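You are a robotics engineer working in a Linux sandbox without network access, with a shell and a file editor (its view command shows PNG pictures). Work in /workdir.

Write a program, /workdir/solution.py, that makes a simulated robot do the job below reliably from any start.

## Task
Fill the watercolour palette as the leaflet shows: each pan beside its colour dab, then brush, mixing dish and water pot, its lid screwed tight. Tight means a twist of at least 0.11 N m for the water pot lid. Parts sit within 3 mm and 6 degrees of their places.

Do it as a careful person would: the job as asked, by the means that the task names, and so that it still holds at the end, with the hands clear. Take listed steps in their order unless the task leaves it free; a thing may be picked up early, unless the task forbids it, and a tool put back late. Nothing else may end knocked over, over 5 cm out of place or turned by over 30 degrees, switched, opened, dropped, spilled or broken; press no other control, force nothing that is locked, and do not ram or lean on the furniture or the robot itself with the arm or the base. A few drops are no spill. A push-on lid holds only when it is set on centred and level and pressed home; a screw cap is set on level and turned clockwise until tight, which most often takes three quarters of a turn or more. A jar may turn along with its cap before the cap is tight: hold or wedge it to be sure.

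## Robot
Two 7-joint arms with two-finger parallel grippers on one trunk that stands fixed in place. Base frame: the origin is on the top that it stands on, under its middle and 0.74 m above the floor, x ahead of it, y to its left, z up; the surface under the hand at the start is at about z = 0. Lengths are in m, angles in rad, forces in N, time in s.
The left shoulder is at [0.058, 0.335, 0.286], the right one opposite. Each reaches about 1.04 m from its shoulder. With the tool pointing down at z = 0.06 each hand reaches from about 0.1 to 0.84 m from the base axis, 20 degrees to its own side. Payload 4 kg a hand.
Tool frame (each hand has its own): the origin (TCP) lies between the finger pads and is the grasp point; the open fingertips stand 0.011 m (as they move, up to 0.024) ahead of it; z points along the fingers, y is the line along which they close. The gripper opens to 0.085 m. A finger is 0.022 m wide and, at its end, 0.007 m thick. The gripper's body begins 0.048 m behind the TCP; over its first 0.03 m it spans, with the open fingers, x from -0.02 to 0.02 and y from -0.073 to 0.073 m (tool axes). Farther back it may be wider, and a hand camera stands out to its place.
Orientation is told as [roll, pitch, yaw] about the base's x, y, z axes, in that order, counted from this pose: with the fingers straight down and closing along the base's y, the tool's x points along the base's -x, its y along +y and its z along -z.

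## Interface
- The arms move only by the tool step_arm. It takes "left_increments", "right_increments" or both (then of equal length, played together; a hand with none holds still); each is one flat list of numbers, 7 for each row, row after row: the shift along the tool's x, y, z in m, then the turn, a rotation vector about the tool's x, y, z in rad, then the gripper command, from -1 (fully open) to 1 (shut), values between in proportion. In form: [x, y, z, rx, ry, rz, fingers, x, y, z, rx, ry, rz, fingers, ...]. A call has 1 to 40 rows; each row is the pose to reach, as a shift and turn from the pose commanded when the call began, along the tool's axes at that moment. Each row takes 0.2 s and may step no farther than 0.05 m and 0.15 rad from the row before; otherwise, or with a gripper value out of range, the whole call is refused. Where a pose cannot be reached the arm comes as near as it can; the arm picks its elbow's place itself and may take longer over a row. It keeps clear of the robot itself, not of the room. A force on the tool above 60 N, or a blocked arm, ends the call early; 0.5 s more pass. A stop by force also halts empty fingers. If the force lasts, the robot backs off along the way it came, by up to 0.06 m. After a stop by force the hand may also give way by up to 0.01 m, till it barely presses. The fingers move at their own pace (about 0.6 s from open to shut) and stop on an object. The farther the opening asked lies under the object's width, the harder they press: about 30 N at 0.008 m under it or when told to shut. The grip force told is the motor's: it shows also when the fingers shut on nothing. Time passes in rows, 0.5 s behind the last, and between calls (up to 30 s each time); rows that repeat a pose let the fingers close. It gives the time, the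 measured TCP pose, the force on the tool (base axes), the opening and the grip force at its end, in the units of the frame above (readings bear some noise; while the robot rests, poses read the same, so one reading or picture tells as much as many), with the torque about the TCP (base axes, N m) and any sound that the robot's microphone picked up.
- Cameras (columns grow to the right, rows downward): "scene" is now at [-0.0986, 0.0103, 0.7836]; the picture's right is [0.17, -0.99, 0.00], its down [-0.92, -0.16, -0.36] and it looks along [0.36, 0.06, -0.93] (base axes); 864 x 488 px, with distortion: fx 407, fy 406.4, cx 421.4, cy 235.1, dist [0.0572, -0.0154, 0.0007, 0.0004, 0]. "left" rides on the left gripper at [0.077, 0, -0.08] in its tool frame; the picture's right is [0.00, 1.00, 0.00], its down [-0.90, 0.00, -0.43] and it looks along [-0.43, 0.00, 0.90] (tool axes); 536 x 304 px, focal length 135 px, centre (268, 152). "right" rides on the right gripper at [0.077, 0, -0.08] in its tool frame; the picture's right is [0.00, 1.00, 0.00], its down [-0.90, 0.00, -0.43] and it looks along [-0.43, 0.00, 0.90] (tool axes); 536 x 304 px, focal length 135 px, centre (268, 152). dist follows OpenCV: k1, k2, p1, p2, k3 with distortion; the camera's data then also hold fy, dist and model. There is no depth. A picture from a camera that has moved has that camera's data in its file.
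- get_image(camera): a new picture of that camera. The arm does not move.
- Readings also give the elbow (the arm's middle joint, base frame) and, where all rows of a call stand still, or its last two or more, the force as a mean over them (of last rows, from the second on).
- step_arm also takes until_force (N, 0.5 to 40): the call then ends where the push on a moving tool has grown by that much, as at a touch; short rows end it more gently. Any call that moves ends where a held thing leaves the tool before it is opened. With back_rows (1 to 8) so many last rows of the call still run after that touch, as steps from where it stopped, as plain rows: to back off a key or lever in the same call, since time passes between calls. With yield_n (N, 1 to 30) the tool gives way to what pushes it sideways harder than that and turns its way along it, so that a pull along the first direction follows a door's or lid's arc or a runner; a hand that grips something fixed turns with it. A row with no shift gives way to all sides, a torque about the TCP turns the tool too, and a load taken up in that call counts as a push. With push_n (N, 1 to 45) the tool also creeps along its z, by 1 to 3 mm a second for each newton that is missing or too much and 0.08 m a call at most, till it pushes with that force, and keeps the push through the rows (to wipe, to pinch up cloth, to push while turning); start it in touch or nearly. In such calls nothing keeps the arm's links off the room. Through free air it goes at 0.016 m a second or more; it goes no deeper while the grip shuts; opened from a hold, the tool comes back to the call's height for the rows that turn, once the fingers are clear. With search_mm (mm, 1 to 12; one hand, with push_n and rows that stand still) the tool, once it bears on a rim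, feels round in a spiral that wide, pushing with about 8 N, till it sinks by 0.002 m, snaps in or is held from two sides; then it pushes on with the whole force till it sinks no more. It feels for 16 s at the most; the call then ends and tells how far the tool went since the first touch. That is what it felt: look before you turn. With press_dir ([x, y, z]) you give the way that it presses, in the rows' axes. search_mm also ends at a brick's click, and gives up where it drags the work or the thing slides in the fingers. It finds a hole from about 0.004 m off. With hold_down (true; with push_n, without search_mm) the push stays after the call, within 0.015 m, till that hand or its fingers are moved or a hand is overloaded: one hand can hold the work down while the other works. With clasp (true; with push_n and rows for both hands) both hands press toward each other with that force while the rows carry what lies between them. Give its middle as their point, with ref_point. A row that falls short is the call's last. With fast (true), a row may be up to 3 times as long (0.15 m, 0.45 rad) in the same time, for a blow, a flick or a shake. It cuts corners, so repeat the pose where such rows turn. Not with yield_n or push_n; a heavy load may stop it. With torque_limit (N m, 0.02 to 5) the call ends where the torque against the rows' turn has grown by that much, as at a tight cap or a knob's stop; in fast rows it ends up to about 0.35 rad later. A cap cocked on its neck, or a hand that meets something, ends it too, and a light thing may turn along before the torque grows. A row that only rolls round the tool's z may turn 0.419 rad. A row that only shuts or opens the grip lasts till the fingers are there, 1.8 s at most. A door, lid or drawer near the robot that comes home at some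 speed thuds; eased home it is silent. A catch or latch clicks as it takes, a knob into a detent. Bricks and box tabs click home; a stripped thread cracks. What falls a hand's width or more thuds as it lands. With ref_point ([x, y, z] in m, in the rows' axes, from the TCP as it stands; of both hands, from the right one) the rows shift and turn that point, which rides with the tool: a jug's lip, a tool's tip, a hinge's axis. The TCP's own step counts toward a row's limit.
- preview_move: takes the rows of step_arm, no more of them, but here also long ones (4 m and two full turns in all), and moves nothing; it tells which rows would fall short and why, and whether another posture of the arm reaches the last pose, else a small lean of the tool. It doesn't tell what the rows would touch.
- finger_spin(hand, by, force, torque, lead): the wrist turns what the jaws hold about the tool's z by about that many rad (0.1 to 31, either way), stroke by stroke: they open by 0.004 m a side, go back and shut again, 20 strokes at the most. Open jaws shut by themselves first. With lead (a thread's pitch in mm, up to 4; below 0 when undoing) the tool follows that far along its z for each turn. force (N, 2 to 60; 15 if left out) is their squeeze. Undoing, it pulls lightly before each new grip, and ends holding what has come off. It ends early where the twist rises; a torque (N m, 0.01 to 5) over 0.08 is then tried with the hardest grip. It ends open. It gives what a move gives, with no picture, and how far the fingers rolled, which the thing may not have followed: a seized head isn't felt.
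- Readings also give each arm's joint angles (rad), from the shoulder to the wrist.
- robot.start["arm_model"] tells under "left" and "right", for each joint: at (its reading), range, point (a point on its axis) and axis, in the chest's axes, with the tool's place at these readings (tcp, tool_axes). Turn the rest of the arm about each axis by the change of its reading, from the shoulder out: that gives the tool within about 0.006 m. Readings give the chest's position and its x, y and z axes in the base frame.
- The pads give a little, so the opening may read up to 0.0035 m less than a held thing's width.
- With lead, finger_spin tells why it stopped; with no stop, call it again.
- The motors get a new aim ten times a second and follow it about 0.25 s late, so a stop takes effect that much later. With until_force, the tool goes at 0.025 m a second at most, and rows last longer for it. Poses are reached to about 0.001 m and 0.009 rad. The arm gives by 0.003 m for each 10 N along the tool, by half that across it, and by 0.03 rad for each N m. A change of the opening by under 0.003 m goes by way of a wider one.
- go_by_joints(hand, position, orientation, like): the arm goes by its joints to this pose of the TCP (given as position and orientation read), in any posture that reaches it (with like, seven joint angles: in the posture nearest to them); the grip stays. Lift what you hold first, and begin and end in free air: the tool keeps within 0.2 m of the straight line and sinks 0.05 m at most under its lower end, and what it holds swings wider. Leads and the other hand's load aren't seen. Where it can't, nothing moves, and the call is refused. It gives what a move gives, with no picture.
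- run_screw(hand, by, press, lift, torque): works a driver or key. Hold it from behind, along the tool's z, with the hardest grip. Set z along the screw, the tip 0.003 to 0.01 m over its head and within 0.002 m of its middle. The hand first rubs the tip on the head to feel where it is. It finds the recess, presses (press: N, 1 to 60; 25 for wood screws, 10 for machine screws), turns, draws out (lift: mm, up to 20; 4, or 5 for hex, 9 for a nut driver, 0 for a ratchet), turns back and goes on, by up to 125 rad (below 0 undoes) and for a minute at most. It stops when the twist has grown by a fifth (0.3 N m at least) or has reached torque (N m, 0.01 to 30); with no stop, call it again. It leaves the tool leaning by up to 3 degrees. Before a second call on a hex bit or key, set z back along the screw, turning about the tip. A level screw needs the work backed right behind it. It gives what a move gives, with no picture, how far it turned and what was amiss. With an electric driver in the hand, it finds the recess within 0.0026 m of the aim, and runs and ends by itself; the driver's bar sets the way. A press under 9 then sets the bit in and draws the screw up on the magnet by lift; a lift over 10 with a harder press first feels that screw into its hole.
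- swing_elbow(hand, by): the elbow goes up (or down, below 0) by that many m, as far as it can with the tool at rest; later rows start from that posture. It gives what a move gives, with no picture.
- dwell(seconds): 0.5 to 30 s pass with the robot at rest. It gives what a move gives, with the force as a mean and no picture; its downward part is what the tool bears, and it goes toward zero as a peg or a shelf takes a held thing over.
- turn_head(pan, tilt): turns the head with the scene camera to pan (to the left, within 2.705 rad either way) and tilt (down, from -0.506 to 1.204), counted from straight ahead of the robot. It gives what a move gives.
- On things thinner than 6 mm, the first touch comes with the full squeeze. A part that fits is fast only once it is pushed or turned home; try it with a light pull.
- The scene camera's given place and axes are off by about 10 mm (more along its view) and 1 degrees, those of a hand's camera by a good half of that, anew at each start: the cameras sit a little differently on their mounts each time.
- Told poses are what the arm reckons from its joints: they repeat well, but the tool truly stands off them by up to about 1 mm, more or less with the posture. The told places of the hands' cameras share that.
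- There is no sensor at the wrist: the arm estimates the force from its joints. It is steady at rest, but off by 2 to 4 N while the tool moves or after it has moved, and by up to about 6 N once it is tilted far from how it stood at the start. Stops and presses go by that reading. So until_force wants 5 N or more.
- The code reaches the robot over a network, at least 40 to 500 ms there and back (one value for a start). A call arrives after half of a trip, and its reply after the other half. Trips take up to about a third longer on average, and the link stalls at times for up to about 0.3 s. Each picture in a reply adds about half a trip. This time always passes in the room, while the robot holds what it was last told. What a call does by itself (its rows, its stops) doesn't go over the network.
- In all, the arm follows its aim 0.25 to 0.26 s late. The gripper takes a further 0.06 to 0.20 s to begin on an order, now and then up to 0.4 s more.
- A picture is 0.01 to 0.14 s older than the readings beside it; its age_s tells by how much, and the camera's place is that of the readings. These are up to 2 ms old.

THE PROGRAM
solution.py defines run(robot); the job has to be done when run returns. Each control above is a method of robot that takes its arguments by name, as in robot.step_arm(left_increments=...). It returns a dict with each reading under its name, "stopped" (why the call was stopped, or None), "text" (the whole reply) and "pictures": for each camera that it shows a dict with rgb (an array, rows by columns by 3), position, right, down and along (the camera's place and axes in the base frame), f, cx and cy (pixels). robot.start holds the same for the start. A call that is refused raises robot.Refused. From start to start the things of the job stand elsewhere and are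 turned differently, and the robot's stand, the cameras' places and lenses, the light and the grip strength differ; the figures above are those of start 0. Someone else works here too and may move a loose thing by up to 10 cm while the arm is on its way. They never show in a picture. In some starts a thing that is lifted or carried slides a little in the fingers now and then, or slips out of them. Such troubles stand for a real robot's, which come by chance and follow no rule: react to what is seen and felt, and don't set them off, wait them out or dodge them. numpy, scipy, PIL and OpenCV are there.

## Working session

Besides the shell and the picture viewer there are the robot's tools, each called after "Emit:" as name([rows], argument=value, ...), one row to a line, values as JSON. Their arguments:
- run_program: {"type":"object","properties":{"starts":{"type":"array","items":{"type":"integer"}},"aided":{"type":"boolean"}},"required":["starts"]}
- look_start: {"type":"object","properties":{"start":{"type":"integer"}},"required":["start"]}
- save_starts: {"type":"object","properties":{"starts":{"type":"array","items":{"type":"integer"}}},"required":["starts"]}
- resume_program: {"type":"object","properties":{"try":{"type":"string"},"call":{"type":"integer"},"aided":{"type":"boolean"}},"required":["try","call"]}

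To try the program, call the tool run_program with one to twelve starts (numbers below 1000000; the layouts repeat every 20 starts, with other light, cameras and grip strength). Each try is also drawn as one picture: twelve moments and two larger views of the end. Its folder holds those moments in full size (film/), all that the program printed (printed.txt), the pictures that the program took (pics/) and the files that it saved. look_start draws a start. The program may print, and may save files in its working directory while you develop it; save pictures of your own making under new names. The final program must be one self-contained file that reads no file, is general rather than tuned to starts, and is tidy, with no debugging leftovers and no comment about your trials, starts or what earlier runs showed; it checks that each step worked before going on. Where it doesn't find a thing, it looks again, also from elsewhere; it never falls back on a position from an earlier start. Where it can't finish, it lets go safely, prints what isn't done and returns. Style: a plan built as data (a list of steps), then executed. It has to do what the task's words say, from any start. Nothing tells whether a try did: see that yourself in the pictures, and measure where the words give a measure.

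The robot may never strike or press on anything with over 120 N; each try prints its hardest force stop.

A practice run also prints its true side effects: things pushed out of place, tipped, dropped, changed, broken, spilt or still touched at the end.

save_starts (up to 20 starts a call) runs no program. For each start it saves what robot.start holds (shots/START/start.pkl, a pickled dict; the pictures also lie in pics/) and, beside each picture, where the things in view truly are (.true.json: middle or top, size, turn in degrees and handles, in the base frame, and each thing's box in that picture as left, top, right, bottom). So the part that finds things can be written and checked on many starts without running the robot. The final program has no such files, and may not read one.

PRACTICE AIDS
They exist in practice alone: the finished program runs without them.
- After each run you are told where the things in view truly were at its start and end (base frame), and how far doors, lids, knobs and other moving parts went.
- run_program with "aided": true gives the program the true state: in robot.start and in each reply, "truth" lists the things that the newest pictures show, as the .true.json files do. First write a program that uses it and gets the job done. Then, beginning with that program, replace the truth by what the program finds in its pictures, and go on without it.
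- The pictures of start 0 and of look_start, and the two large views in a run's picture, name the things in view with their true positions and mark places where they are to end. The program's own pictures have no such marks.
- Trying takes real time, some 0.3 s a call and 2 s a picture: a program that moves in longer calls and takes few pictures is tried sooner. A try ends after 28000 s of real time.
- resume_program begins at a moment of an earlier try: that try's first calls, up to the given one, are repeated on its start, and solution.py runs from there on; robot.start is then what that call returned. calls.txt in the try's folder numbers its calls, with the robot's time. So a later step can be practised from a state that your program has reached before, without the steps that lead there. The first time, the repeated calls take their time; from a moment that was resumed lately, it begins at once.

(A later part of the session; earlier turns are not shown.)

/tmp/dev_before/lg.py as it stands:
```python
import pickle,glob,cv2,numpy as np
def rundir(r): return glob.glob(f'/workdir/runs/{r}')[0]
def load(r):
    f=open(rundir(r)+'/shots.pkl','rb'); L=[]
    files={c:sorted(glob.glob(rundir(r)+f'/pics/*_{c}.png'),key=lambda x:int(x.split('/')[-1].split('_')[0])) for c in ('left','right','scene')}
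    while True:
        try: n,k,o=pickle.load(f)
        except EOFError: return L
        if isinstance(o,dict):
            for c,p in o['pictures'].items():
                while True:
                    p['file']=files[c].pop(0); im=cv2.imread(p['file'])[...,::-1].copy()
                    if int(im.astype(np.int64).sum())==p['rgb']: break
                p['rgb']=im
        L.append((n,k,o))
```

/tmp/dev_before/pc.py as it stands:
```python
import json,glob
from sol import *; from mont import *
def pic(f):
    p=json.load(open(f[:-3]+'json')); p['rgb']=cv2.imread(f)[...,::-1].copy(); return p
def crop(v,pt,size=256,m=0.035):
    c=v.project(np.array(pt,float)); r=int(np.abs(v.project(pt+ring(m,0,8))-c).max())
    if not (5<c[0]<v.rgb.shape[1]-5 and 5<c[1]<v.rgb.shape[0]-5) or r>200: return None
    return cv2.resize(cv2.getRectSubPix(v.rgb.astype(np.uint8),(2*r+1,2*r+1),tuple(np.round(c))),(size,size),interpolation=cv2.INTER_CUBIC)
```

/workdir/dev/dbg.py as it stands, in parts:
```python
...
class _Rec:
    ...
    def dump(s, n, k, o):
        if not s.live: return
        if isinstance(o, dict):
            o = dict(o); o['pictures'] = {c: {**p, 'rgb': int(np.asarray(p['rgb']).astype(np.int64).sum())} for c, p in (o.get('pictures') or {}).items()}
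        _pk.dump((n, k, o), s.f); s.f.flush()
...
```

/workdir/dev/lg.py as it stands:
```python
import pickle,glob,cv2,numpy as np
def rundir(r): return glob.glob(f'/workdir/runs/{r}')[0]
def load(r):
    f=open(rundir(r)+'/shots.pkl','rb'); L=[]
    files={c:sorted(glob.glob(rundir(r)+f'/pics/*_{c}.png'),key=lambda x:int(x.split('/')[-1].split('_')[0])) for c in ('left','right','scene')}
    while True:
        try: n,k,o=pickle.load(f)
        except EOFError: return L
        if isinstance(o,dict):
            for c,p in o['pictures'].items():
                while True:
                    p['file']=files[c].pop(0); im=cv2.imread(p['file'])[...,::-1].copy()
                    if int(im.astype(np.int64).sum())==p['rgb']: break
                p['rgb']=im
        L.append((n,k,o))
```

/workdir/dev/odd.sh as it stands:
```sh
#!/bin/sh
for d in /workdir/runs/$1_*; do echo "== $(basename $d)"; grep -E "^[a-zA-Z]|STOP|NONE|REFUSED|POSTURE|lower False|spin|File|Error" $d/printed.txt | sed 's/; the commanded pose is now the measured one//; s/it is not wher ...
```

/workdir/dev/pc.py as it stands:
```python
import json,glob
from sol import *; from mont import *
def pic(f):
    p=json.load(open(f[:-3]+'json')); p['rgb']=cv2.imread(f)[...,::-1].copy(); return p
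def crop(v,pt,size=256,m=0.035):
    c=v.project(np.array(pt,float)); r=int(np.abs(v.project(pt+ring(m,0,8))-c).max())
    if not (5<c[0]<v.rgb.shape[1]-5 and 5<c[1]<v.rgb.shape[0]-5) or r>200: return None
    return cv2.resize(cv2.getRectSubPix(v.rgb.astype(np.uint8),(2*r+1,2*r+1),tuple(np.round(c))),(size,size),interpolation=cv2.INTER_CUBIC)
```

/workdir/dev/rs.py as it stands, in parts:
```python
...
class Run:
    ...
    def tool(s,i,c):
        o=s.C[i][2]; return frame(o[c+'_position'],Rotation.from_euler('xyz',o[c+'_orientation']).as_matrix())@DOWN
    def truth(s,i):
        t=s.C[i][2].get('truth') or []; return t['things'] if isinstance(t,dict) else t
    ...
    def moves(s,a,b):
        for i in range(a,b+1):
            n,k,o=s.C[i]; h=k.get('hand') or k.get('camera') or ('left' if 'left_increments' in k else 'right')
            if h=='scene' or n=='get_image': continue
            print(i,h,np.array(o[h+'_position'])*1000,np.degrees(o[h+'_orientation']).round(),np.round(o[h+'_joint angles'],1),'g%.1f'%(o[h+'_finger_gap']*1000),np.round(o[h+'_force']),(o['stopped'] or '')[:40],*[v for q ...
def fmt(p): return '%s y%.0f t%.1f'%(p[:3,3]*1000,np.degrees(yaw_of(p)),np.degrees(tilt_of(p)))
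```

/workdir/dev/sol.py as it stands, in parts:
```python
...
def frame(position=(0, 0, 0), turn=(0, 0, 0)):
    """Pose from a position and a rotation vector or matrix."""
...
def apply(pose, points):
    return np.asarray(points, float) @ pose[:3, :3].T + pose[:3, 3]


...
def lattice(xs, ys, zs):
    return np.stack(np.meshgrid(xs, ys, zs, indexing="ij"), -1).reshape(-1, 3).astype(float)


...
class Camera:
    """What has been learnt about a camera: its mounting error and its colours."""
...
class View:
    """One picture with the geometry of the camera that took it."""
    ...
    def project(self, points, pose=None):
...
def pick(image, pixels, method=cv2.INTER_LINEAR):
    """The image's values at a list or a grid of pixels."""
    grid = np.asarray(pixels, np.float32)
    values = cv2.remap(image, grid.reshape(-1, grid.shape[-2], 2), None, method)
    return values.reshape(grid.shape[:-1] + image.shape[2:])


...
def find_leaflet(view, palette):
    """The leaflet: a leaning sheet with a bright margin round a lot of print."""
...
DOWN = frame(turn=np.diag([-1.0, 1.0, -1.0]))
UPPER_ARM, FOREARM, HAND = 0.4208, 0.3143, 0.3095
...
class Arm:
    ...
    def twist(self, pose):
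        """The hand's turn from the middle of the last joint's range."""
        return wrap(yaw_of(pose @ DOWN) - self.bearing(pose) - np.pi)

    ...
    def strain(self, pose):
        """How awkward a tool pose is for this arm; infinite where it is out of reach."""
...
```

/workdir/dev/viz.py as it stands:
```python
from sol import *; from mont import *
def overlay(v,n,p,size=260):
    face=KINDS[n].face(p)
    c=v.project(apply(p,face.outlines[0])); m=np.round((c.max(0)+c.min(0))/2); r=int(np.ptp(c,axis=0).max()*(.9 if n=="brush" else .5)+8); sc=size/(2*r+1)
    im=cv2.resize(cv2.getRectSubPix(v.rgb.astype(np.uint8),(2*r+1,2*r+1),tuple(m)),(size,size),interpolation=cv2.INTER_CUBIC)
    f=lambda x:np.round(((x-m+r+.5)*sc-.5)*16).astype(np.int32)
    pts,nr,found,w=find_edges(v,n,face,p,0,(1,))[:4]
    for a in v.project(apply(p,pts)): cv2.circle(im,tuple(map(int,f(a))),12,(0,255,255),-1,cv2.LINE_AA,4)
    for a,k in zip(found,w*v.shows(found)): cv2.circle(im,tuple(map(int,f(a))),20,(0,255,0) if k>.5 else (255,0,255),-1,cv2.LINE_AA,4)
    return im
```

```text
truly, at the start (base frame, m): paint pan middle [0.332, 0.2, 0.012], turned -138.0 degrees; paint pan middle [0.154, 0.116, 0.011], turned 85.0 degrees; paint pan middle [0.178, -0.268, 0.012], turned 148.0 degrees; paint pan middle [0.28, 0.225, 0.012], turned -81.0 degrees; paint pan middle [0.172, 0.266, 0.012], turned -126.0 degrees; paint pan middle [0.261, -0.494, 0.006], turned -131.0 degrees; paint pan middle [0.28, 0.153, 0.012], turned -99.0 degrees; paint pan middle [0.411, 0.141, 0.01], turned 64.0 degrees; paint pan middle [0.146, 0.212, 0.006], turned -15.0 degrees; paint pan middle [0.233, -0.319, 0.012], turned -119.0 degrees; paint pan middle [0.307, 0.271, 0.012], turned 20.0 degrees; paint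 pan middle [0.529, 0.255, 0.006], turned 131.0 degrees; pocket brush middle [0.363, -0.335, 0.018], turned -90.0 degrees; square water pot middle [0.283, -0.25, 0.024], turned -90.0 degrees; mixing dish middle [0.258, -0.412, 0.014], turned 126.0 degrees; water pot lid middle [0.283, -0.322, 0.012], turned -90.0 degrees
truly, at the end (base frame, m): paint pan middle [0.293, 0.045, 0.024], turned -91.0 degrees; paint pan middle [0.292, 0.021, 0.024], turned 89.0 degrees; paint pan middle [0.292, -0.002, 0.024], turned -91.0 degrees; paint pan middle [0.292, -0.025, 0.024], turned -91.0 degrees; paint pan middle [0.291, -0.048, 0.024], turned -91.0 degrees; paint pan middle [0.291, -0.072, 0.024], turned -91.0 degrees; paint pan middle [0.231, 0.046, 0.024], turned -91.0 degrees; paint pan middle [0.23, 0.023, 0.024], turned -91.0 degrees; paint pan middle [0.23, -0.001, 0.024], turned 89.0 degrees; paint pan middle [0.229, -0.024, 0.024], turned -91.0 degrees; paint pan middle [0.229, -0.047, 0.024], turned -91.0 degrees; paint pan middle [0.228, -0.07, 0.024], turned -91.0 degrees; pocket brush middle [0.26, -0.022, 0.03], turned -91.0 degrees; square water pot middle [0.291, -0.127, 0.036], turned -92.0 degrees; mixing dish middle [0.227, -0.126, 0.026], turned -158.0 degrees; water pot lid middle [0.291, -0.127, 0.053], turned 146.0 degrees
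          
                                                                                                                                
                                                                                                                                
                                                                                                                                
                                                                                                                                
                                                                                                                                
                                                                                                                                
                                                                                                                                
                                                                                                                                
                                                                                                                                
                                                                                                                                
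                                                                                                                                
                                                                                                                                
                                                                                                                                
                                                                                                                                
                                                                                                                                
                                                                                                                                
                                                                                                                                
                                                                                                                                
                                                                                                                                
calls 445 sim 814.5 real 1255 cpu 102

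start 81: the program ran to its end; ended at 747 s after 432 calls; force stops 0; side effects: none; picture: runs/016_start81/film.png
truly, at the start (base frame, m): paint pan middle [0.431, 0.247, 0.012], turned 90.0 degrees; paint pan middle [0.2, 0.155, 0.01], turned 95.0 degrees; paint pan middle [0.168, -0.25, 0.006], turned -178.0 degrees; paint pan middle [0.352, 0.197, 0.012], turned -109.0 degrees; paint pan middle [0.065, 0.232, 0.006], turned 21.0 degrees; paint pan middle [0.376, -0.504, 0.006], turned 64.0 degrees; paint pan middle [0.289, 0.175, 0.012], turned -68.0 degrees; paint pan middle [0.433, 0.174, 0.012], turned -23.0 degrees; paint pan middle [0.192, 0.214, 0.006], turned -85.0 degrees; paint pan middle [0.228, -0.34, 0.012], turned -165.0 degrees; paint pan middle [0.296, 0.297, 0.012], turned -119.0 degrees; paint pan middle [0.376, 0.303, 0.012], turned 159.0 degrees; pocket brush middle [0.427, -0.324, 0.018], turned -92.0 degrees; square water pot middle [0.326, -0.252, 0.024], turned 10.0 degrees; mixing dish middle [0.345, -0.383, 0.014], turned -92.0 degrees; water pot lid middle [0.382, -0.308, 0.012], turned 26.0 degrees
truly, at the end (base frame, m): paint pan middle [0.341, 0.045, 0.024], turned 90.0 degrees; paint pan middle [0.341, 0.021, 0.024], turned 90.0 degrees; paint pan middle [0.341, -0.001, 0.024], turned -90.0 degrees; paint pan middle [0.341, -0.025, 0.024], turned 90.0 degrees; paint pan middle [0.341, -0.048, 0.024], turned 90.0 degrees; paint pan middle [0.341, -0.072, 0.024], turned 90.0 degrees; paint pan middle [0.279, 0.045, 0.024], turned -90.0 degrees; paint pan middle [0.279, 0.021, 0.024], turned 90.0 degrees; paint pan middle [0.279, -0.001, 0.024], turned -90.0 degrees; paint pan middle [0.279,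 -0.025, 0.024], turned 90.0 degrees; paint pan middle [0.279, -0.049, 0.024], turned -90.0 degrees; paint pan middle [0.279, -0.071, 0.024], turned 90.0 degrees; pocket brush middle [0.31, -0.023, 0.03], turned -90.0 degrees; square water pot middle [0.342, -0.127, 0.036], turned 1.0 degrees; mixing dish middle [0.278, -0.127, 0.026], turned -56.0 degrees; water pot lid middle [0.342, -0.127, 0.053], turned -129.0 degrees
           
                                                                                                                                
                                                                                                                                
                                                                                                                                
                                                                                                                                
                                                                                                                                
                                                                                                                                
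                                                                                                                                
                                                                                                                                
                                                                                                                                
                                                                                                                                
                                                                                                                                
                                                                                                                                
                                                                                                                                
                                                                                                                                
                                                                                                                                
                                                                                                                                
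                                                                                                                                
                                                                                                                                
                                                                                                                                
calls 432 sim 746.8 real 1158 cpu 81
```

```bash
cd /workdir; dev/odd.sh 016 120 12; grep -v '^ *$' runs/016_start53/printed.txt | grep -n -i "ochre" | cut -c1-230 | head -60
```

```text
== 016_start42
  [417 734s] STOP the twist at the wrist rose to the torque asked for []
  [417 734s] spin 9.163 [0.3417, -0.0279, 0.0734]
The palette is filled and the lid is tight.
calls 432 sim 758.0 real 1185 cpu 87
== 016_start43
  [130 273s] measure pink NONE at [306.  314.   12.1] y90 t0.4| err [26.  62.   0.1] y18 true t0
put pink: gone
  [378 777s] STOP the twist at the wrist rose to the torque asked for []
  [378 777s] spin 9.425 [0.3425, -0.0765, 0.0739]
The palette is filled and the lid is tight.
calls 393 sim 809.6 real 1252 cpu 81
== 016_start44
put orange: gone
  [53 136s] measure orange NONE at [100.5 219.8   5.9] y87 t0.1| err [58.5  5.8 -0.1] y0 true t0
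  [53 136s] measure ochre NONE at [ 98.8 219.5   6. ] y-92 t0.2| err [56.8  5.5 -0. ] y1 true t0
  [53 136s] measure brown NONE at [ 98.7 219.5   6. ] y89 t0.2| err [56.7  5.5 -0. ] y2 true t0
  [53 136s] measure grey NONE at [ 64.4 213.6   6. ] y90 t0.0| err [22.4 -0.4  0. ] y3 true t0
put orange: gone
  [69 174s] measure brown NONE at [ 98.7 219.5   6. ] y89 t0.2| err [56.7  5.5 -0. ] y2 true t0
  [193 388s] STOP stopped in row 18 (right hand): the arm was blocked (hand on something outside) []
put blue: stopped in row 18 (right hand): the arm was blocked (hand on something outside)
  [444 849s] STOP the twist at the wrist rose to the torque asked for []
  [444 849s] spin 9.442 [0.2924, -0.0269, 0.0729]
The palette is filled and the lid is tight.
== 016_start45
  [380 726s] STOP the twist at the wrist rose to the torque asked for []
  [380 726s] spin 9.372 [0.3424, 0.0732, 0.0725]
The palette is filled and the lid is tight.
calls 399 sim 763.5 real 1118 cpu 85
== 016_start47
put lid: the fingers did not close on it
  [374 594s] measure lid NONE at [ 360.1 -292.7   12.2] y-99 t0.0| err [ 89.1 -14.7   0.2] y8 true t0
put lid: gone
  [392 678s] STOP the twist at the wrist rose to the torque asked for []
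  [392 678s] spin 9.495 [0.3426, -0.1259, 0.0751]
The palette is filled and the lid is tight.
calls 407 sim 709.1 real 1080 cpu 85
== 016_start50
  [415 839s] STOP the twist at the wrist rose to the torque asked for []
  [415 839s] spin 9.425 [0.3404, -0.0268, 0.073]
The palette is filled and the lid is tight.
calls 430 sim 872.5 real 1262 cpu 78
== 016_start52
  [61 143s] measure grey NONE at [303.2 269.7  12. ] y-24 t0.0| err [0.2 0.7 0. ] y1 true t0
  [141 301s] measure teal NONE at [259.1 203.4  12.1] y36 t0.1| err [-4.9 26.4  0.1] y-0 true t0
  [232 469s] measure ochre NONE at [ 92.8 275.    6. ] y9 t0.2| err [-6.2 27.  -0. ] y-2 true t0
put ochre: gone
  [286 565s] measure brown NONE at [ 214.6 -340.1   12. ] y32 t0.1| err [-7.4 28.9 -0. ] y2 true t0
put brown: gone
  [365 716s] measure dish NONE at [ 283.8 -412.5   13.5] y-149 t0.0| err [ 69.8 -23.5  -0.5] y38 true t0
put dish: gone
  [427 870s] STOP the twist at the wrist rose to the torque asked for []
  [427 870s] spin 9.46 [0.2907, -0.1273, 0.0742]
The palette is filled and the lid is tight.
calls 442 sim 902.0 real 1375 cpu 119
== 016_start53
     10 put ochre: there is no room to grip it
Not done: put ochre; put grey; put brown; put black; inspect yellow orange red pink purple blue teal green ochre brown g
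calls 262 sim 676.8 real 1020 cpu 170
== 016_start61
      3 put black: the hand fell short
  [302 506s] STOP stopped in row 1 (left hand): the arm was blocked (hand on something outside) []
put black: the hand fell short
  [306 514s] STOP stopped in row 1 (left hand): the arm was blocked (hand on something outside) []
  [311 520s] measure black NONE at [714.8 382.1   5.9] y-158 t0.4| err [338.8  79.1  -6.1] y43 true t0
put black: gone
put black: the hand fell short
  [325 552s] measure black NONE at [219.8 361.9   8.8] y1 t18.8| err [-156.2   58.9   -3.2] y22 true t0
put black: gone
  [339 582s] measure black NONE at [ 235.2 -387.9   12.6] y-112 t179.5| err [-105.8 -315.9  -11.4] y-22 true t0
      2 put black: gone
  [444 750s] measure lid NONE at [ 381.9 -308.3   12.2] y-100 t0.0| err [ -1.1 -73.3   0.2] y-30 true t0
== 016_start64
  [176 359s] STOP stopped in row 18 (right hand): the arm was blocked (hand on something outside) []
put blue: stopped in row 18 (right hand): the arm was blocked (hand on something outside)
  [427 853s] STOP the twist at the wrist rose to the torque asked for []
  [427 853s] spin 9.547 [0.2915, -0.027, 0.0741]
The palette is filled and the lid is tight.
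calls 442 sim 886.5 real 1298 cpu 89
== 016_start73
  [430 787s] STOP the twist at the wrist rose to the torque asked for []
  [430 787s] spin 9.46 [0.2918, -0.1269, 0.0724]
The palette is filled and the lid is tight.
calls 445 sim 814.5 real 1255 cpu 102
== 016_start81
  [211 364s] STOP stopped in row 8 (left hand): the held thing left the tool []
put teal: stopped in row 8 (left hand): the held thing left the tool
  [216 370s] measure teal NONE at [280.4  54.4  24. ] y0 t0.0| err [ 1.4 33.4  0. ] y0 true t0
put teal: gone
  [368 611s] STOP stopped in row 3 (right hand): the held thing left the tool []
put dish: stopped in row 3 (right hand): the held thing left the tool
  [417 722s] STOP the twist at the wrist rose to the torque asked for []
  [417 722s] spin 9.076 [0.3419, -0.1269, 0.0731]
The palette is filled and the lid is tight.
calls 432 sim 746.8 real 1158 cpu 81
4:  [34 92s] stock 5.5 purple(134,285)0.9 teal(246,175)1.4 blue(251,-475)1.4 grey(269,293)1.4 brown(216,-300)1.6 dish(243,-391)1.8 pink(243,247)1.9 lid(266,-301)2.1 brush(350,-315)2.4 yellow(296,224)2.5 green(374,168)2.6 black(487
35:  [113 276s] measure ochre [146.9 212.2   6.1] y-105 t0.6 c0.00  | err [0.9 0.2 0.1] y-0 true t0
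75:  [213 484s] measure ochre [146.4 211.8   5.2] y-105 t0.2 c0.00  | err [ 0.4 -0.2 -0.8] y-0 true t0
76:put ochre: there is no room to grip it
77:  [218 501s] measure ochre [146.3 211.8   5.3] y-105 t1.4 c0.03  | err [ 0.3 -0.2 -0.7] y0 true t0
78:put ochre: there is no room to grip it
79:  [223 521s] measure ochre [146.2 211.5   5.4] y-105 t1.7 c0.00  | err [ 0.2 -0.5 -0.6] y-0 true t0
80:put ochre: there is no room to grip it
81:  [228 542s] measure ochre [146.4 211.7   4.8] y-105 t1.2 c0.02  | err [ 0.4 -0.3 -1.2] y-0 true t0
82:put ochre: there is no room to grip it
83:  [234 566s] measure ochre [146.3 211.7   5.4] y-105 t1.6 c0.02  | err [ 0.3 -0.3 -0.6] y-0 true t0
84:put ochre: there is no room to grip it
85:  [239 586s] measure ochre [146.1 211.7   5.4] y-105 t1.1 c0.01  | err [ 0.1 -0.3 -0.6] y0 true t0
86:put ochre: there is no room to grip it
87:  [244 605s] measure ochre [146.2 211.7   5.2] y-105 t1.5 c0.00  | err [ 0.2 -0.3 -0.8] y0 true t0
88:put ochre: there is no room to grip it
89:  [249 626s] measure ochre [146.2 211.7   5.3] y-105 t1.0 c0.03  | err [ 0.2 -0.3 -0.7] y0 true t0
90:put ochre: there is no room to grip it
91:  [254 644s] measure ochre [146.3 211.5   5.7] y-105 t0.9 c0.00  | err [ 0.3 -0.5 -0.3] y0 true t0
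92:put ochre: there is no room to grip it
93:  [259 661s] measure ochre [146.2 211.7   5.5] y-105 t1.5 c0.01  | err [ 0.2 -0.3 -0.5] y-0 true t0
94:put ochre: there is no room to grip it
95:Not done: put ochre; put grey; put brown; put black; inspect yellow orange red pink purple blue teal green ochre brown grey black; put brush; put dish; put pot; put lid; inspect dish lid; inspect yellow orange red pink purple b
```

```bash
cd /workdir && cat dev/rs.py; grep -v '^ *$' runs/016_start73/printed.txt | grep -n -i "ochre" | cut -c1-200 | head -20; echo; grep -v '^ *$' runs/016_start64/printed.txt | grep -i "blue\|STOP" | cut -c1-200 | head -30; echo; grep -v '^ *$' runs/016_start61/printed.txt | grep -i "black\|STOP" | cut -c1-330 | head -50
```

```text
from lg import *
from pc import *
from viz import overlay
np.set_printoptions(precision=1,suppress=True,linewidth=200)
KEY={'brush':'pocket brush','pot':'square water pot','dish':'mixing dish','lid':'water pot lid'}
class Run:
    def __init__(s,r):
        s.name=r; s.C=[]; s.R=[]
        for n,k,o in load(r):
            if n[0]=='#': s.R.append(dict(k,what=n[1:],at=len(s.C)-1))
            elif isinstance(o,dict): s.C.append((n,k,{**s.C[-1][2],**o} if n=='get_image' else o))
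        s.cam={}
        for k in s.R:
            c=s.C[k['calls'][0]][1]['camera']; s.cam.setdefault(c,Camera(**k['cam']))
        s.shots=[i for i,c in enumerate(s.C) if c[0]=='get_image']
    def view(s,i):
        n,k,o=s.C[i]; c=k['camera']; cam=s.cam.get(c,Camera())
        if c=='scene': return View(o['pictures'][c],cam)
        return View(o['pictures'][c],cam,s.tool(i,c),o[c+'_finger_gap'])
    def tool(s,i,c):
        o=s.C[i][2]; return frame(o[c+'_position'],Rotation.from_euler('xyz',o[c+'_orientation']).as_matrix())@DOWN
    def truth(s,i):
        t=s.C[i][2].get('truth') or []; return t['things'] if isinstance(t,dict) else t
    def near(s,i,name,p):
        c=[t for t in s.truth(i) if t['name']==KEY.get(name,'paint pan')]
        return min(c,key=lambda t:np.linalg.norm(t['centre']-p[:3,3])) if c else None
    def rec(s,at,what=None,name=None): return [k for k in s.R if k['at']==at and what in (None,k['what']) and name in (None,k['name'])][0]
    def bench(s,k):
        class R: start=s.C[k['at']][2]; Refused=KeyError
        j=Job(R); j.palette=k['palette']; j.boards=k['boards']; j.head=s.cam['scene']
        j.note_fixtures(s.view([r for r in s.R if r['what']=='stock'][0]['calls'][0]))
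        for a in j.arms: a.camera=s.cam.get(a.name,a.camera)
        c=s.C[k['calls'][0]][1]['camera']; j.arm=j.arms[c=='right']
        return j
    def moves(s,a,b):
        for i in range(a,b+1):
            n,k,o=s.C[i]; h=k.get('hand') or k.get('camera') or ('left' if 'left_increments' in k else 'right')
            if h=='scene' or n=='get_image': continue
            print(i,h,np.array(o[h+'_position'])*1000,np.degrees(o[h+'_orientation']).round(),np.round(o[h+'_joint angles'],1),'g%.1f'%(o[h+'_finger_gap']*1000),np.round(o[h+'_force']),(o['stopped'] or '')[:40],*[v for q,v in o.items() if 'out of reach' in q])
def fmt(p): return '%s y%.0f t%.1f'%(p[:3,3]*1000,np.degrees(yaw_of(p)),np.degrees(tilt_of(p)))
5:  [35 78s] stock 5.5 teal(280,153)1.0 grey(307,271)1.2 purple(173,268)1.2 pink(280,225)1.6 dish(256,-411)1.9 green(414,142)2.0 blue(260,-495)2.0 lid(282,-322)2.1 yellow(332,201)2.2 ochre(142,212)2.4
31:  [107 204s] measure ochre [145.8 212.5   5.4] y75 t1.9 c0.00  | err [-0.2  0.5 -0.6] y-0 true t0
35:  [112 214s] measure ochre [146.1 212.5   5.7] y75 t0.6 c0.02  | err [ 0.1  0.5 -0.3] y-0 true t0
71:  [204 351s] plan ochre right w30 lean15/15 play14 c1.5/2.5  0.4s
72:  [209 361s] measure ochre [146.  212.4   5.8] y75 t1.1 c0.02  | err [-0.   0.4 -0.2] y-0 true t0
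73:  [209 361s] plan ochre right w30 lean15/15 play14 c1.5/2.1  0.2s
74:  [216 372s] held ochre [0.8 0.1 0. ] [ 0.2 -1.8 -0.2] m0.77 prior | err [ 0.3 -0.2  0.4] y0 true t0
75:  [216 372s] load ochre | err [ 0.3  0.1 -0.2] y0 true t0
77:  [224 381s] measure ochre [229.1  -0.9  24.6] y180 t1.3 c0.03  | err [0.1 0.1 0.6] y-0 true t0
127:  [347 614s] measure ochre [227.9  -1.3  23. ] y-0 t2.6 c0.02  | err [-1.1 -0.3 -1. ] y-0 true t0
174:  [443 805s] measure ochre [230.1  -0.5  23.6] y-1 t0.5 c0.00  | err [ 0.1  0.5 -0.4] y-0 true t0

  [34 80s] stock 5.5 grey(281,376)1.3 dish(303,-311)1.5 green(358,253)1.8 pink(339,325)1.8 teal(303,231)2.1 blue(149,-288)2.2 lid(285,-238)2.2 ochre(228,346)2.6 black(414,365)2.6 yellow(426,277)3.0 br
  [166 334s] measure blue [ 149.8 -286.5    9.5] y-129 t13.3 c0.14  | err [-0.2 -0.5 -0.5] y1 true t12
  [166 334s] plan blue right w19 lean38/45 play14 c2.1/3.5 STAGE 1.0s
  [166 334s] plan blue right w19 lean38/45 play14 c2.1/3.5 STAGE 0.9s
  [171 345s] measure blue [ 149.9 -286.5    9.2] y-129 t14.0 c0.34  | err [-0.1 -0.5 -0.8] y1 true t12
  [171 345s] plan blue right w19 lean39/45 play14 c2.1/3.3 STAGE 0.9s
  [176 359s] STOP stopped in row 18 (right hand): the arm was blocked (hand on something outside); the commanded pose is now the measured one []
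put blue: stopped in row 18 (right hand): the arm was blocked (hand on something outside); the commanded pose is now the measured one
  [182 368s] plan blue right w30 lean0/0 play14 c0.8/1.3  0.1s
  [186 376s] measure blue [ 455.1 -255.5    5.8] y120 t2.9 c0.18  | err [ 0.1 -0.5 -0.2] y-0 true t0
  [186 376s] plan blue right w30 lean0/0 play14 c0.8/1.1  0.1s
  [192 388s] held blue [1.  0.2 0.1] [ 0.6 -1.1 -0.9] m0.79 prior | err [-0.1 -0.5  0.2] y-0 true t0
  [192 388s] load blue | err [-0.1  0.  -0.3] y-0 true t0
  [200 399s] measure blue [290.7  27.9  23.9] y-180 t4.4 c0.15  | err [-0.3 -0.1 -0.1] y0 true t0
  [347 661s] measure blue [290.8  27.7  24. ] y1 t1.6 c0.11  | err [-0.2 -0.3 -0. ] y1 true t0
  [427 853s] STOP the twist at the wrist rose to the torque asked for []
  [440 877s] measure blue [290.5  28.4  23.7] y-0 t5.9 c0.14  | err [-0.5  0.4 -0.3] y-0 true t0

  [34 75s] stock 5.5 grey(295,297)1.2 blue(376,-502)1.2 purple(65,231)1.3 teal(289,175)1.4 yellow(430,247)1.5 pink(352,197)1.9 green(432,174)2.0 ochre(192,215)2.1 dish(343,-380)2.3 brown(228,-339)2.6 orange(200,155)2.9 lid(381,-307)3.2 brush(431,-327)3.9 red(168,-249)4.1 black(715,382)4.5 pot(326,-251)4.8 MISSING
  [291 478s] plan black left w30 lean15/15 play14 c0.9/2.5 STAGE 1.3s
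put black: the hand fell short
  [296 492s] plan black left w19 lean15/15 play14 c1.2/2.5 STAGE 1.3s
put black: the hand fell short
  [298 497s] plan black left w30 lean15/15 play14 c0.9/2.5 STAGE 1.1s
put black: the hand fell short
  [302 506s] STOP stopped in row 1 (left hand): the arm was blocked (hand on something outside); the commanded pose is now the measured one []
  [302 506s] plan black left w19 lean15/15 play14 c1.2/2.5 STAGE 1.6s
put black: the hand fell short
  [306 514s] STOP stopped in row 1 (left hand): the arm was blocked (hand on something outside); the commanded pose is now the measured one []
  [306 514s] plan black left w19 lean30/30 play14 c1.5/2.9 STAGE 1.3s
  [311 520s] measure black NONE at [714.8 382.1   5.9] y-158 t0.4| err [338.8  79.1  -6.1] y43 true t0
  [311 520s] stock 5.5  MISSING black
put black: it is not where it was thought to be
put black: the hand fell short
  [316 530s] stock 5.5  MISSING black
  [318 537s] stock 5.5 black(220,362)3.3 MISSING
  [318 537s] plan black right w30 lean34/15 play14 c0.9/2.4 STAGE 1.4s
  [325 552s] measure black NONE at [219.8 361.9   8.8] y1 t18.8| err [-156.2   58.9   -3.2] y22 true t0
  [325 552s] stock 5.5  MISSING black
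put black: it is not where it was thought to be
  [331 566s] stock 5.5  MISSING black
  [333 573s] stock 5.5 black(235,-388)5.4 MISSING
  [339 582s] measure black NONE at [ 235.2 -387.9   12.6] y-112 t179.5| err [-105.8 -315.9  -11.4] y-22 true t0
  [339 582s] stock 5.5  MISSING black
put black: it is not where it was thought to be
  [343 587s] stock 5.5 black(316,3)4.5 MISSING
  [348 602s] measure black [342.  -30.3  23.2] y1 t3.3 c0.42  | err [ 1.  -5.3 -0.8] y1 true t0
  [348 602s] stock 5.5  MISSING black
put black: it is not where it was thought to be
  [352 611s] stock 5.5 black(375,303)3.1 MISSING
  [352 611s] plan black left w30 lean0/0 play14 c0.8/1.4  0.2s
  [356 620s] measure black [375.5 303.   11.9] y-111 t2.3 c0.00  | err [-0.5  0.  -0.1] y-0 true t0
  [356 620s] plan black left w30 lean0/0 play14 c0.8/1.1  0.1s
  [362 631s] held black [ 0.4 -0.3  0.1] [-0.  -1.  -0.1] m0.93 prior | err [-0.   0.3 -0.1] y-0 true t0
  [362 631s] load black | err [-0.   0.1 -0.4] y-0 true t0
  [366 636s] held black [ 0.8 -0.4  0.1] [-0.2  0.2  0.1] m0.93 prior | err [-0.3  0.7  0.2] y0 true t0
  [366 636s] load black | err [-0.3  0.2 -0.2] y0 true t0
  [374 645s] measure black [278.3 -70.6  23.9] y1 t1.5 c0.01  | err [-0.7  0.4 -0.1] y1 true t0
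  [378 652s] measure black [278.2 -70.6  24.1] y1 t2.2 c0.02  | err [-0.8  0.4  0.1] y1 true t0
  [458 811s] STOP the twist at the wrist rose to the torque asked for []
  [471 830s] measure black [279.3 -70.3  23.8] y1 t2.2 c0.02  | err [ 0.3  0.7 -0.2] y1 true t0
```

```bash
cd /workdir/dev && cat > /tmp/a.py <<'EOF'
from rs import *
r=Run('016_start64'); r.moves(171,182); print(r.C[176][2]['text'][:900]); print(r.C[176][2]['right_elbow'])
k=r.C[176][1]['right_increments']; k=np.array(k).reshape(-1,7); a=r.tool(175,'right')
arm=Arm.__new__(Arm); arm.side=-1; arm.shoulder=np.array([.06,-.33,.286]); arm.spoilt=[]
for x in k[::2]:
    p=a@frame(x[:3],x[3:6]); print(fmt(p@DOWN), apply(p,(0,0,-HAND))*1000, '%.2f %.2f'%(arm.twist(p),arm.strain(p)))
r=Run('016_start61'); r.moves(290,316); print(r.C[294][2]['text'][:900])
EOF
PYTHONPATH=. python3 /tmp/a.py; cat show.py
```

```text
from rs import *
import sys
ims=[];RR={}
for a in sys.argv[1:]:
    s,at,n=a.split(':'); s=s if '_' in s else '011_start'+s
    r=RR.get(s) or Run(s); RR={s:r}; k=r.rec(int(at),name=n)
    for c in k['calls']:
        v=r.view(c)
        p=v.tool@k['pose'] if k['what']=='load' else k['result'][0] if k['result'] else k['pose']
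        ims.append(overlay(v,n,p,300))
mont(ims,'/tmp/a.png',4)Traceback (most recent call last):
  File "/tmp/a.py", line 1, in <module>
    from rs import *
  File "/workdir/dev/rs.py", line 1, in <module>
    from lg import *
  File "/workdir/dev/lg.py", line 1, in <module>
    import pickle,glob,cv2,numpy as np
ModuleNotFoundError: No module named 'cv2'
```

```bash
cd /workdir/dev && printf '#!/bin/sh\ncd /workdir/dev; PYTHONPATH=/workdir/dev:$PYTHONPATH exec python3 "$@"\n' > py && chmod +x py && ./py /tmp/a.py
```

```text
172 right [ 148.8 -273.8   55.5] [  14.  -36. -138.] [ 1.2  0.7  0.3  2.4 -0.   0.7 -0. ] g33.2 [0. 1. 4.] 
173 right [ 152.1 -276.5   31.4] [  14.  -36. -138.] [ 1.1  0.8  0.3  2.4 -0.1  0.6  0. ] g33.2 [-1.  0.  3.] 
174 right [ 152.1 -276.5   31.3] [  14.  -36. -139.] [ 1.1  0.8  0.3  2.4 -0.1  0.6  0. ] g19.2 [-1.  1.  2.] 
175 right [ 148.6 -273.    56.2] [  15.  -36. -139.] [ 1.2  0.7  0.3  2.4 -0.   0.7 -0. ] g19.2 [-1.  0.  1.] 
176 right [ 454.3 -258.9   73.2] [ -1. -45. 151.] [ 0.2  1.   0.5  1.3 -0.6  1.7 -0.1] g19.2 [ 0. -2.  3.] stopped in row 18 (right hand): the arm 
177 right [ 454.2 -259.7  108. ] [ -1. -45. 151.] [ 0.2  1.   0.5  1.3 -0.6  1.7 -0.1] g19.2 [-2. -1.  0.] 
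178 right [ 460.6 -265.    48.5] [ -0. -45. 120.] [ 0.1  1.   0.5  1.6 -0.9  1.5 -0.2] g19.2 [-0. -0.  2.] 
179 right [ 460.7 -265.6   27.4] [ -0. -45. 120.] [ 0.1  1.1  0.5  1.6 -0.9  1.5 -0.2] g19.2 [ 0. -3.  3.] stopped in row 1 (right hand): the force
180 right [ 460.8 -265.4   27. ] [ -0. -45. 120.] [ 0.1  1.1  0.5  1.6 -0.9  1.5 -0.2] g19.2 [-0. -1.  2.] stopped in row 1 (right hand): the force
181 right [ 460.8 -265.5   26.9] [ -0. -45. 120.] [ 0.1  1.1  0.5  1.6 -0.9  1.5 -0.2] g28.9 [-0. -0.  2.] 
182 right [ 460.7 -264.8   72.7] [ -0. -45. 120.] [ 0.1  1.   0.5  1.6 -0.8  1.5 -0.2] g29.2 [ 1. -2.  2.] 
t: 358.8
left_position: [0.2207, 0.6197, 0.2706]
left_orientation: [-0.003, 0.0, 2.614]
left_force: [-1.5, -0.1, 0.6]
left_torque: [0.23, -0.18, -0.21]
left_finger_gap: 0.05
left_grip_force: 0.1
left_joint angles: [-0.105, 0.141, 1.1, 1.904, -0.138, 1.175, 1.78]
left_elbow: [0.124, 0.346, 0.702]
right_position: [0.4543, -0.2589, 0.0732]
right_orientation: [-0.01, -0.784, 2.627]
right_force: [0.4, -1.7, 3.4]
right_torque: [-0.01, -0.08, -0.17]
right_finger_gap: 0.0192
right_grip_force: 21.5
right_joint angles: [0.173, 1.047, 0.473, 1.335, -0.602, 1.667, -0.063]
right_elbow: [0.421, -0.2731, 0.4942]
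right joints allow a turn about the tool's z of: [3.316, -4.538]
the right wrist leant on something, up to 75 N
chest position: [-0.0, -0.0, 0.2857]
chest axes: [[1.0, 0.0, 0.0], [0.0, 1.0, 0.0], [0.0, 0.0, 1.0]]
head pan, tilt: [0.0, 1.15]
hardest press of base, trunk or arm so far: 61 N
stops
[0.421, -0.2731, 0.4942]
[ 148.5 -273.    80.2] y-134 t38.5 [229.1 -98.2 322.6] -0.14 0.11
[ 175.5 -238.5   80.3] y-146 t38.2 [300.9 -93.7 323.5] -0.19 0.00
[ 214.2 -213.2   80.5] y-158 t38.5 [ 374.7 -106.6  322.7] -0.24 0.00
[ 261.4 -199.2   80.6] y-170 t39.2 [ 446.6 -136.   320.4] -0.29 0.00
[ 311.3 -197.3   80.8] y180 t40.3 [ 510.3 -177.9  317. ] -0.33 0.00
[ 341.1 -214.2   80.9] y168 t41.8 [ 545.  -244.9  311.7] -0.38 0.00
[ 371.7 -236.9   81. ] y157 t43.5 [ 569.7 -315.7  305.3] -0.42 0.00
[ 418.  -247.3   81.1] y153 t44.2 [ 611.7 -342.5  302.9] -0.44 0.00
[ 465.6 -260.6   81.3] y150 t44.8 [ 654.5 -369.9  300.7] -0.45 0.00
290 right [ 279.9 -135.    83.9] [  0.   0. -90.] [ 0.4  0.4 -0.4  2.3  0.3  0.5  0.5] g50.0 [-0.  2. -1.] 
292 right [ 244.  -603.5  259.9] [   0.    0. -147.] [-0.9  0.1  0.1  1.9 -0.   1.1  1.6] g50.0 [-1.  1. -1.] 
293 right [ 219.8 -620.1  269.9] [   0.   -0. -150.] [-0.9  0.1  0.1  1.9 -0.   1.2  1.6] g50.0 [ 1.  2. -1.] 
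294 left [644.8 431.9  65.5] [ 0. -0. 90.] [-0.1  0.9  0.2  1.2 -0.1  1.   1.8] g50.0 [ 3. -2.  1.] 
296 left [676.8 379.8  83.6] [  1.  17. 114.] [-0.2  0.9  0.1  1.2 -0.4  1.   1.6] g51.9 [-50.   8.   0.] 
297 left [643.6 393.9  54.6] [ -3.  -1. 142.] [ 0.1  0.9  0.4  1.3 -0.3  1.   1. ] g50.4 [ 2. -2. -1.] 
298 left [643.  393.3  89. ] [ -3.  -1. 142.] [ 0.1  0.9  0.4  1.3 -0.3  1.   1. ] g50.4 [ 0. -3.  2.] 
299 left [617.8 334.8  65.3] [  0.   0. 172.] [ 0.2  0.9  0.5  1.4 -0.4  1.   0.5] g50.4 [ 0. -0.  0.] 
301 left [691.6 355.9  79. ] [  5. -13. -78.] [ 0.2  1.   0.8  1.2 -1.   1.2 -1.1] g51.7 [-30. -26.   4.] 
302 left [686.7 356.2  82.7] [  2. -12. -77.] [ 0.2  1.   0.8  1.2 -0.9  1.3 -1.2] g51.7 [ 0. -0. -1.] stopped in row 1 (left hand): the arm wa
303 left [630.5 313.3  67.8] [  -0.   -1. -107.] [ 0.4  1.   0.8  1.4 -0.7  1.1 -0.8] g49.6 [ 2. -0.  0.] 
305 left [684.1 368.3  72.5] [   4.   17. -155.] [ 0.3  0.9  0.6  1.5 -0.7  0.6  0.1] g40.7 [-41.   2.  -1.] 
306 left [678.8 368.   87. ] [   1.   16. -157.] [ 0.3  0.8  0.6  1.5 -0.6  0.7  0.1] g40.7 [ 1. -1. -0.] stopped in row 1 (left hand): the arm wa
307 left [592.5 331.   45. ] [   0.   19. -157.] [ 0.4  0.8  0.5  1.9 -0.6  0.3  0.1] g49.6 [ 1. -0. -0.] 
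309 left [593.7 331.1  81.8] [   0.   19. -157.] [ 0.5  0.7  0.6  1.9 -0.6  0.4  0.1] g49.6 [ 2. -0. -2.] 
310 left [709.2 380.2  72.3] [  -0.   30. -158.] [ 0.3  0.8  0.5  1.6 -0.6  0.3  0.1] g40.7 [-2. -2.  2.] 
312 left [708.5 380.2 106. ] [  -0.   30. -158.] [ 0.4  0.8  0.6  1.6 -0.6  0.4  0.1] g40.7 [-2. -2. -2.] 
313 left [253.4 629.2 262. ] [ -2.  -1. 153.] [-0.5  0.2  0.6  1.9 -0.1  1.1  1.6] g49.6 [ 2. -1.  0.] 
314 left [218.6 619.5 269.6] [  0.  -0. 150.] [-0.5  0.1  0.6  1.9 -0.1  1.2  1.7] g49.6 [ 1. -0. -2.] 
315 right [ 219.7 -620.2  269.8] [   0.   -0. -150.] [-0.9  0.1  0.1  1.9 -0.   1.2  1.6] g50.0 [ 1.  0. -0.] 
t: 490.0
left_position: [0.6448, 0.4319, 0.0655]
left_orientation: [0.002, -0.002, 1.573]
left_force: [2.6, -2.5, 0.8]
left_torque: [0.21, 0.7, 0.23]
left_finger_gap: 0.05
left_grip_force: 0.1
left_joint angles: [-0.096, 0.904, 0.154, 1.246, -0.14, 1.004, 1.838]
left_elbow: [0.3891, 0.3668, 0.5449]
right_position: [0.2195, -0.6203, 0.2698]
right_orientation: [0.0, -0.002, -2.615]
right_force: [0.1, 1.3, -0.5]
right_torque: [-0.18, 0.0, 0.06]
right_finger_gap: 0.05
right_grip_force: 0.1
right_joint angles: [-0.946, 0.098, 0.136, 1.883, -0.012, 1.161, 1.614]
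right_elbow: [0.0801, -0.3669, 0.7039]
left joints allow a turn about the tool's z of: [1.92, -5.411]
chest position: [0.0001, 0.0, 0.2859]
chest axes: [[1.0, 0.0, 0.0], [0.0, 1.0, 0.0], [0.0, 0.0, 1.0]]
head pan, tilt: [-0.002, 1.15]
```

```bash
cd /workdir/dev && cat > press.py <<'EOF'
import pickle,glob,sys,re,numpy as np
for run in sys.argv[1:]:
  for d in sorted(glob.glob('/workdir/runs/%s_*'%run)):
    try: f=open(d+'/shots.pkl','rb')
    except Exception: continue
    i=-1; out=[]; hard=None; fm=(0,0)
    while True:
        try: n,k,o=pickle.load(f)
        except Exception: break
        if n[0]=='#' or not isinstance(o,dict): continue
        i+=1
        for l in o.get('text','').split('\n'):
            if 'leant' in l or 'touch' in l and 'stopped' not in l: out.append((i,l[:70]))
            if 'hardest' in l: hard=l
        for h in ('left','right'):
            if h+'_force' in o: fm=max(fm,(round(float(np.linalg.norm(o[h+'_force']))),i))
    print(d.split('/')[-1],hard,'maxF',fm,out[:5])
EOF
./py press.py 011 013 016; ls ../runs/016_start64/pics | head -8; ls ../runs/016_start64/film ../shots | head -60
```

```text
011_start22 None maxF (5, 397) []
011_start23 None maxF (6, 300) []
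011_start24 None maxF (4, 427) []
011_start25 None maxF (5, 156) []
011_start26 None maxF (11, 545) []
011_start27 None maxF (6, 279) []
011_start28 None maxF (3, 173) []
011_start29 None maxF (3, 256) []
011_start30 None maxF (6, 509) []
011_start32 None maxF (5, 121) []
011_start33 None maxF (5, 509) []
011_start34 None maxF (5, 193) []
013_start31 None maxF (6, 187) []
013_start35 None maxF (4, 489) []
013_start36 None maxF (5, 424) []
013_start37 None maxF (6, 264) []
013_start38 None maxF (6, 196) []
013_start39 None maxF (5, 139) []
013_start40 None maxF (6, 392) []
013_start41 None maxF (4, 228) []
013_start46 None maxF (7, 218) []
013_start48 None maxF (4, 372) []
013_start49 None maxF (5, 324) []
013_start54 None maxF (5, 221) []
016_start42 None maxF (5, 358) []
016_start43 None maxF (7, 193) []
016_start44 hardest press of base, trunk or arm so far: 43 N maxF (4, 323) [(193, 'the right wrist leant on something, up to 52 N'), (194, 'the right wrist leant on something, up to 14 N')]
016_start45 None maxF (5, 159) []
016_start47 None maxF (6, 391) []
016_start50 None maxF (5, 82) []
016_start52 None maxF (4, 415) []
016_start53 None maxF (5, 203) []
016_start61 None maxF (51, 296) []
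016_start64 hardest press of base, trunk or arm so far: 61 N maxF (4, 441) [(176, 'the right wrist leant on something, up to 75 N')]
016_start73 None maxF (6, 176) []
016_start81 None maxF (6, 416) []
000_left.json
000_left.png
000_right.json
000_right.png
000_scene.json
000_scene.png
008_scene.json
008_scene.png
../runs/016_start64/film:
00_0s.png
01_38s.png
02_68s.png
03_118s.png
04_150s.png
05_216s.png
06_259s.png
07_364s.png
08_451s.png
09_625s.png
10_739s.png
11_887s.png

../shots:
0
1
10
11
12
13
14
15
16
17
18
19
2
3
4
5
6
7
8
9
```

View /workdir/runs/016_start64/film.png

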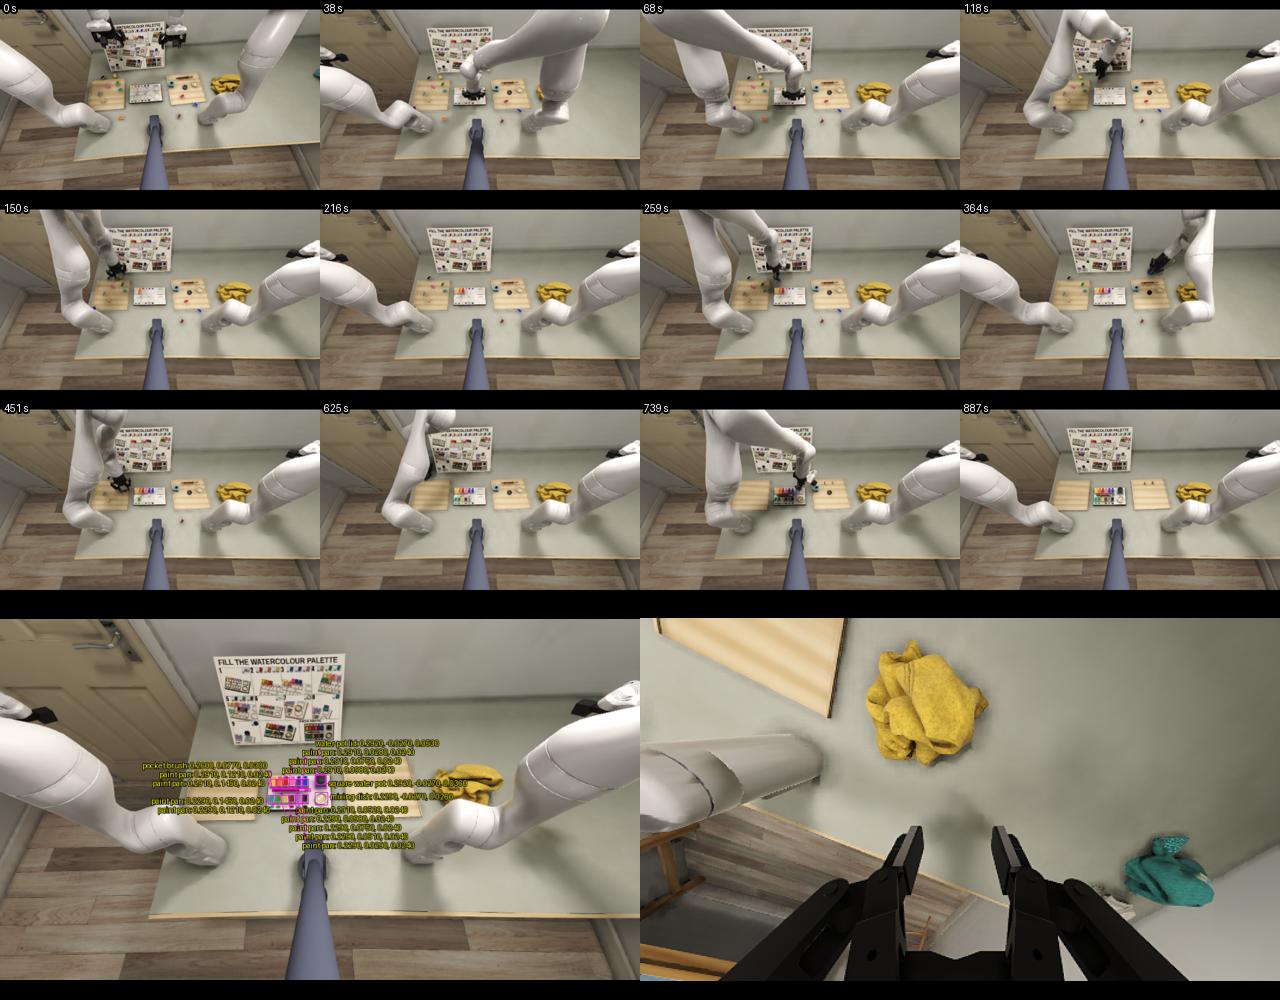

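```bash
cd /workdir/dev && cat > mk_heads.py <<'EOF'
from rs import *
import pickle,glob,os,sys
P='/workdir/dev/heads.pkl'
H=pickle.load(open(P,'rb')) if os.path.exists(P) else {}
for run in sys.argv[1:]:
  for d in sorted(glob.glob('/workdir/runs/%s_*'%run)):
    n=d.split('/')[-1]
    if n in H: continue
    r=Run(n); k=[k for k in r.R if k['what']=='stock'][0]
    H[n]=dict(pic=r.C[k['calls'][0]][2]['pictures']['scene'],cam=k['cam'],palette=k['palette'],truth=r.truth(k['calls'][0]))
    del r
pickle.dump(H,open(P,'wb'))
EOF
./py mk_heads.py 011 013 016; cat > /tmp/a.py <<'EOF'
from rs import *
import pickle
H=pickle.load(open('heads.pkl','rb')); seen={}
for n,h in H.items(): seen[int(n.split('start')[1])%20]=n
ims=[]
for l in sorted(seen):
    h=H[seen[l]]; v=View(h['pic'],Camera(**h['cam'])); lf=find_leaflet(v,h['palette'])
    print(l,seen[l],fmt(h['palette']),'|',fmt(lf))
    xs=np.arange(1.0,.5,-.0035); ys=np.arange(.8,-.8,-.005)
    g=lattice(xs,ys,[0]).reshape(len(xs),len(ys),3)
    im=np.ascontiguousarray(pick(v.rgb,v.project(g)).astype(np.uint8))
    for x in (.6,.7,.8,.9):
        i=int(round((1-x)/.0035)); im[i,::8]=(255,0,0)
    cv2.putText(im,str(l),(3,14),0,.5,(0,255,255),1); ims.append(im)
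from PIL import Image
Image.fromarray(np.vstack([np.hstack(ims[i:i+4]) for i in range(0,20,4)])).save('/tmp/a.png')
EOF
./py /tmp/a.py
```

```text
0 013_start40 [309.8  86.9   0. ] y0 t0.0 | [551.7 120.2   0. ] y-4 t0.0
1 016_start81 [310.7 -13.3   0. ] y0 t0.0 | [ 511.4 -142.2    0. ] y-3 t0.0
2 016_start42 [310.   86.1   0. ] y-0 t0.0 | [538.7  36.1   0. ] y1 t0.0
3 016_start43 [310.6  36.8   0. ] y0 t0.0 | [ 502.7 -100.9    0. ] y-2 t0.0
4 016_start64 [259.9  86.5   0. ] y-0 t0.0 | [490.9  95.4   0. ] y4 t0.0
5 016_start45 [310.6 186.6   0. ] y-0 t0.0 | [499.6 181.    0. ] y-7 t0.0
6 013_start46 [310.5 186.7   0. ] y-0 t0.0 | [494.9 168.9   0. ] y3 t0.0
7 016_start47 [310.2 -12.    0. ] y-0 t0.0 | [507.7 -65.4   0. ] y0 t0.0
8 013_start48 [309.7  86.5   0. ] y-0 t0.0 | [533.7  75.4   0. ] y-1 t0.0
9 013_start49 [310.2 187.    0. ] y0 t0.0 | [501.5  39.3   0. ] y2 t0.0
10 016_start50 [310.   86.8   0. ] y0 t0.0 | [537.1 -34.3   0. ] y1 t0.0
11 013_start31 [259.9 137.1   0. ] y0 t0.0 | [454.3  25.9   0. ] y2 t0.0
12 016_start52 [260.  -13.6   0. ] y0 t0.0 | [458.3 -63.6   0. ] y5 t0.0
13 016_start73 [259.1 -13.3   0. ] y-0 t0.0 | [456.6 -61.1   0. ] y0 t0.0
14 013_start54 [310.1  86.3   0. ] y0 t0.0 | [528.7  53.    0. ] y-0 t0.0
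15 013_start35 [310.4 186.5   0. ] y-0 t0.0 | [525.9 103.1   0. ] y1 t0.0
16 013_start36 [310.1  36.4   0. ] y-0 t0.0 | [497.5 -45.8   0. ] y1 t0.0
17 013_start37 [310.6 -13.1   0. ] y0 t0.0 | [533.1 -20.9   0. ] y-2 t0.0
18 013_start38 [309.9 -13.    0. ] y0 t0.0 | [ 517.6 -109.6    0. ] y-4 t0.0
19 013_start39 [309.6  86.3   0. ] y-0 t0.0 | [519.6  19.7   0. ] y-6 t0.0
```

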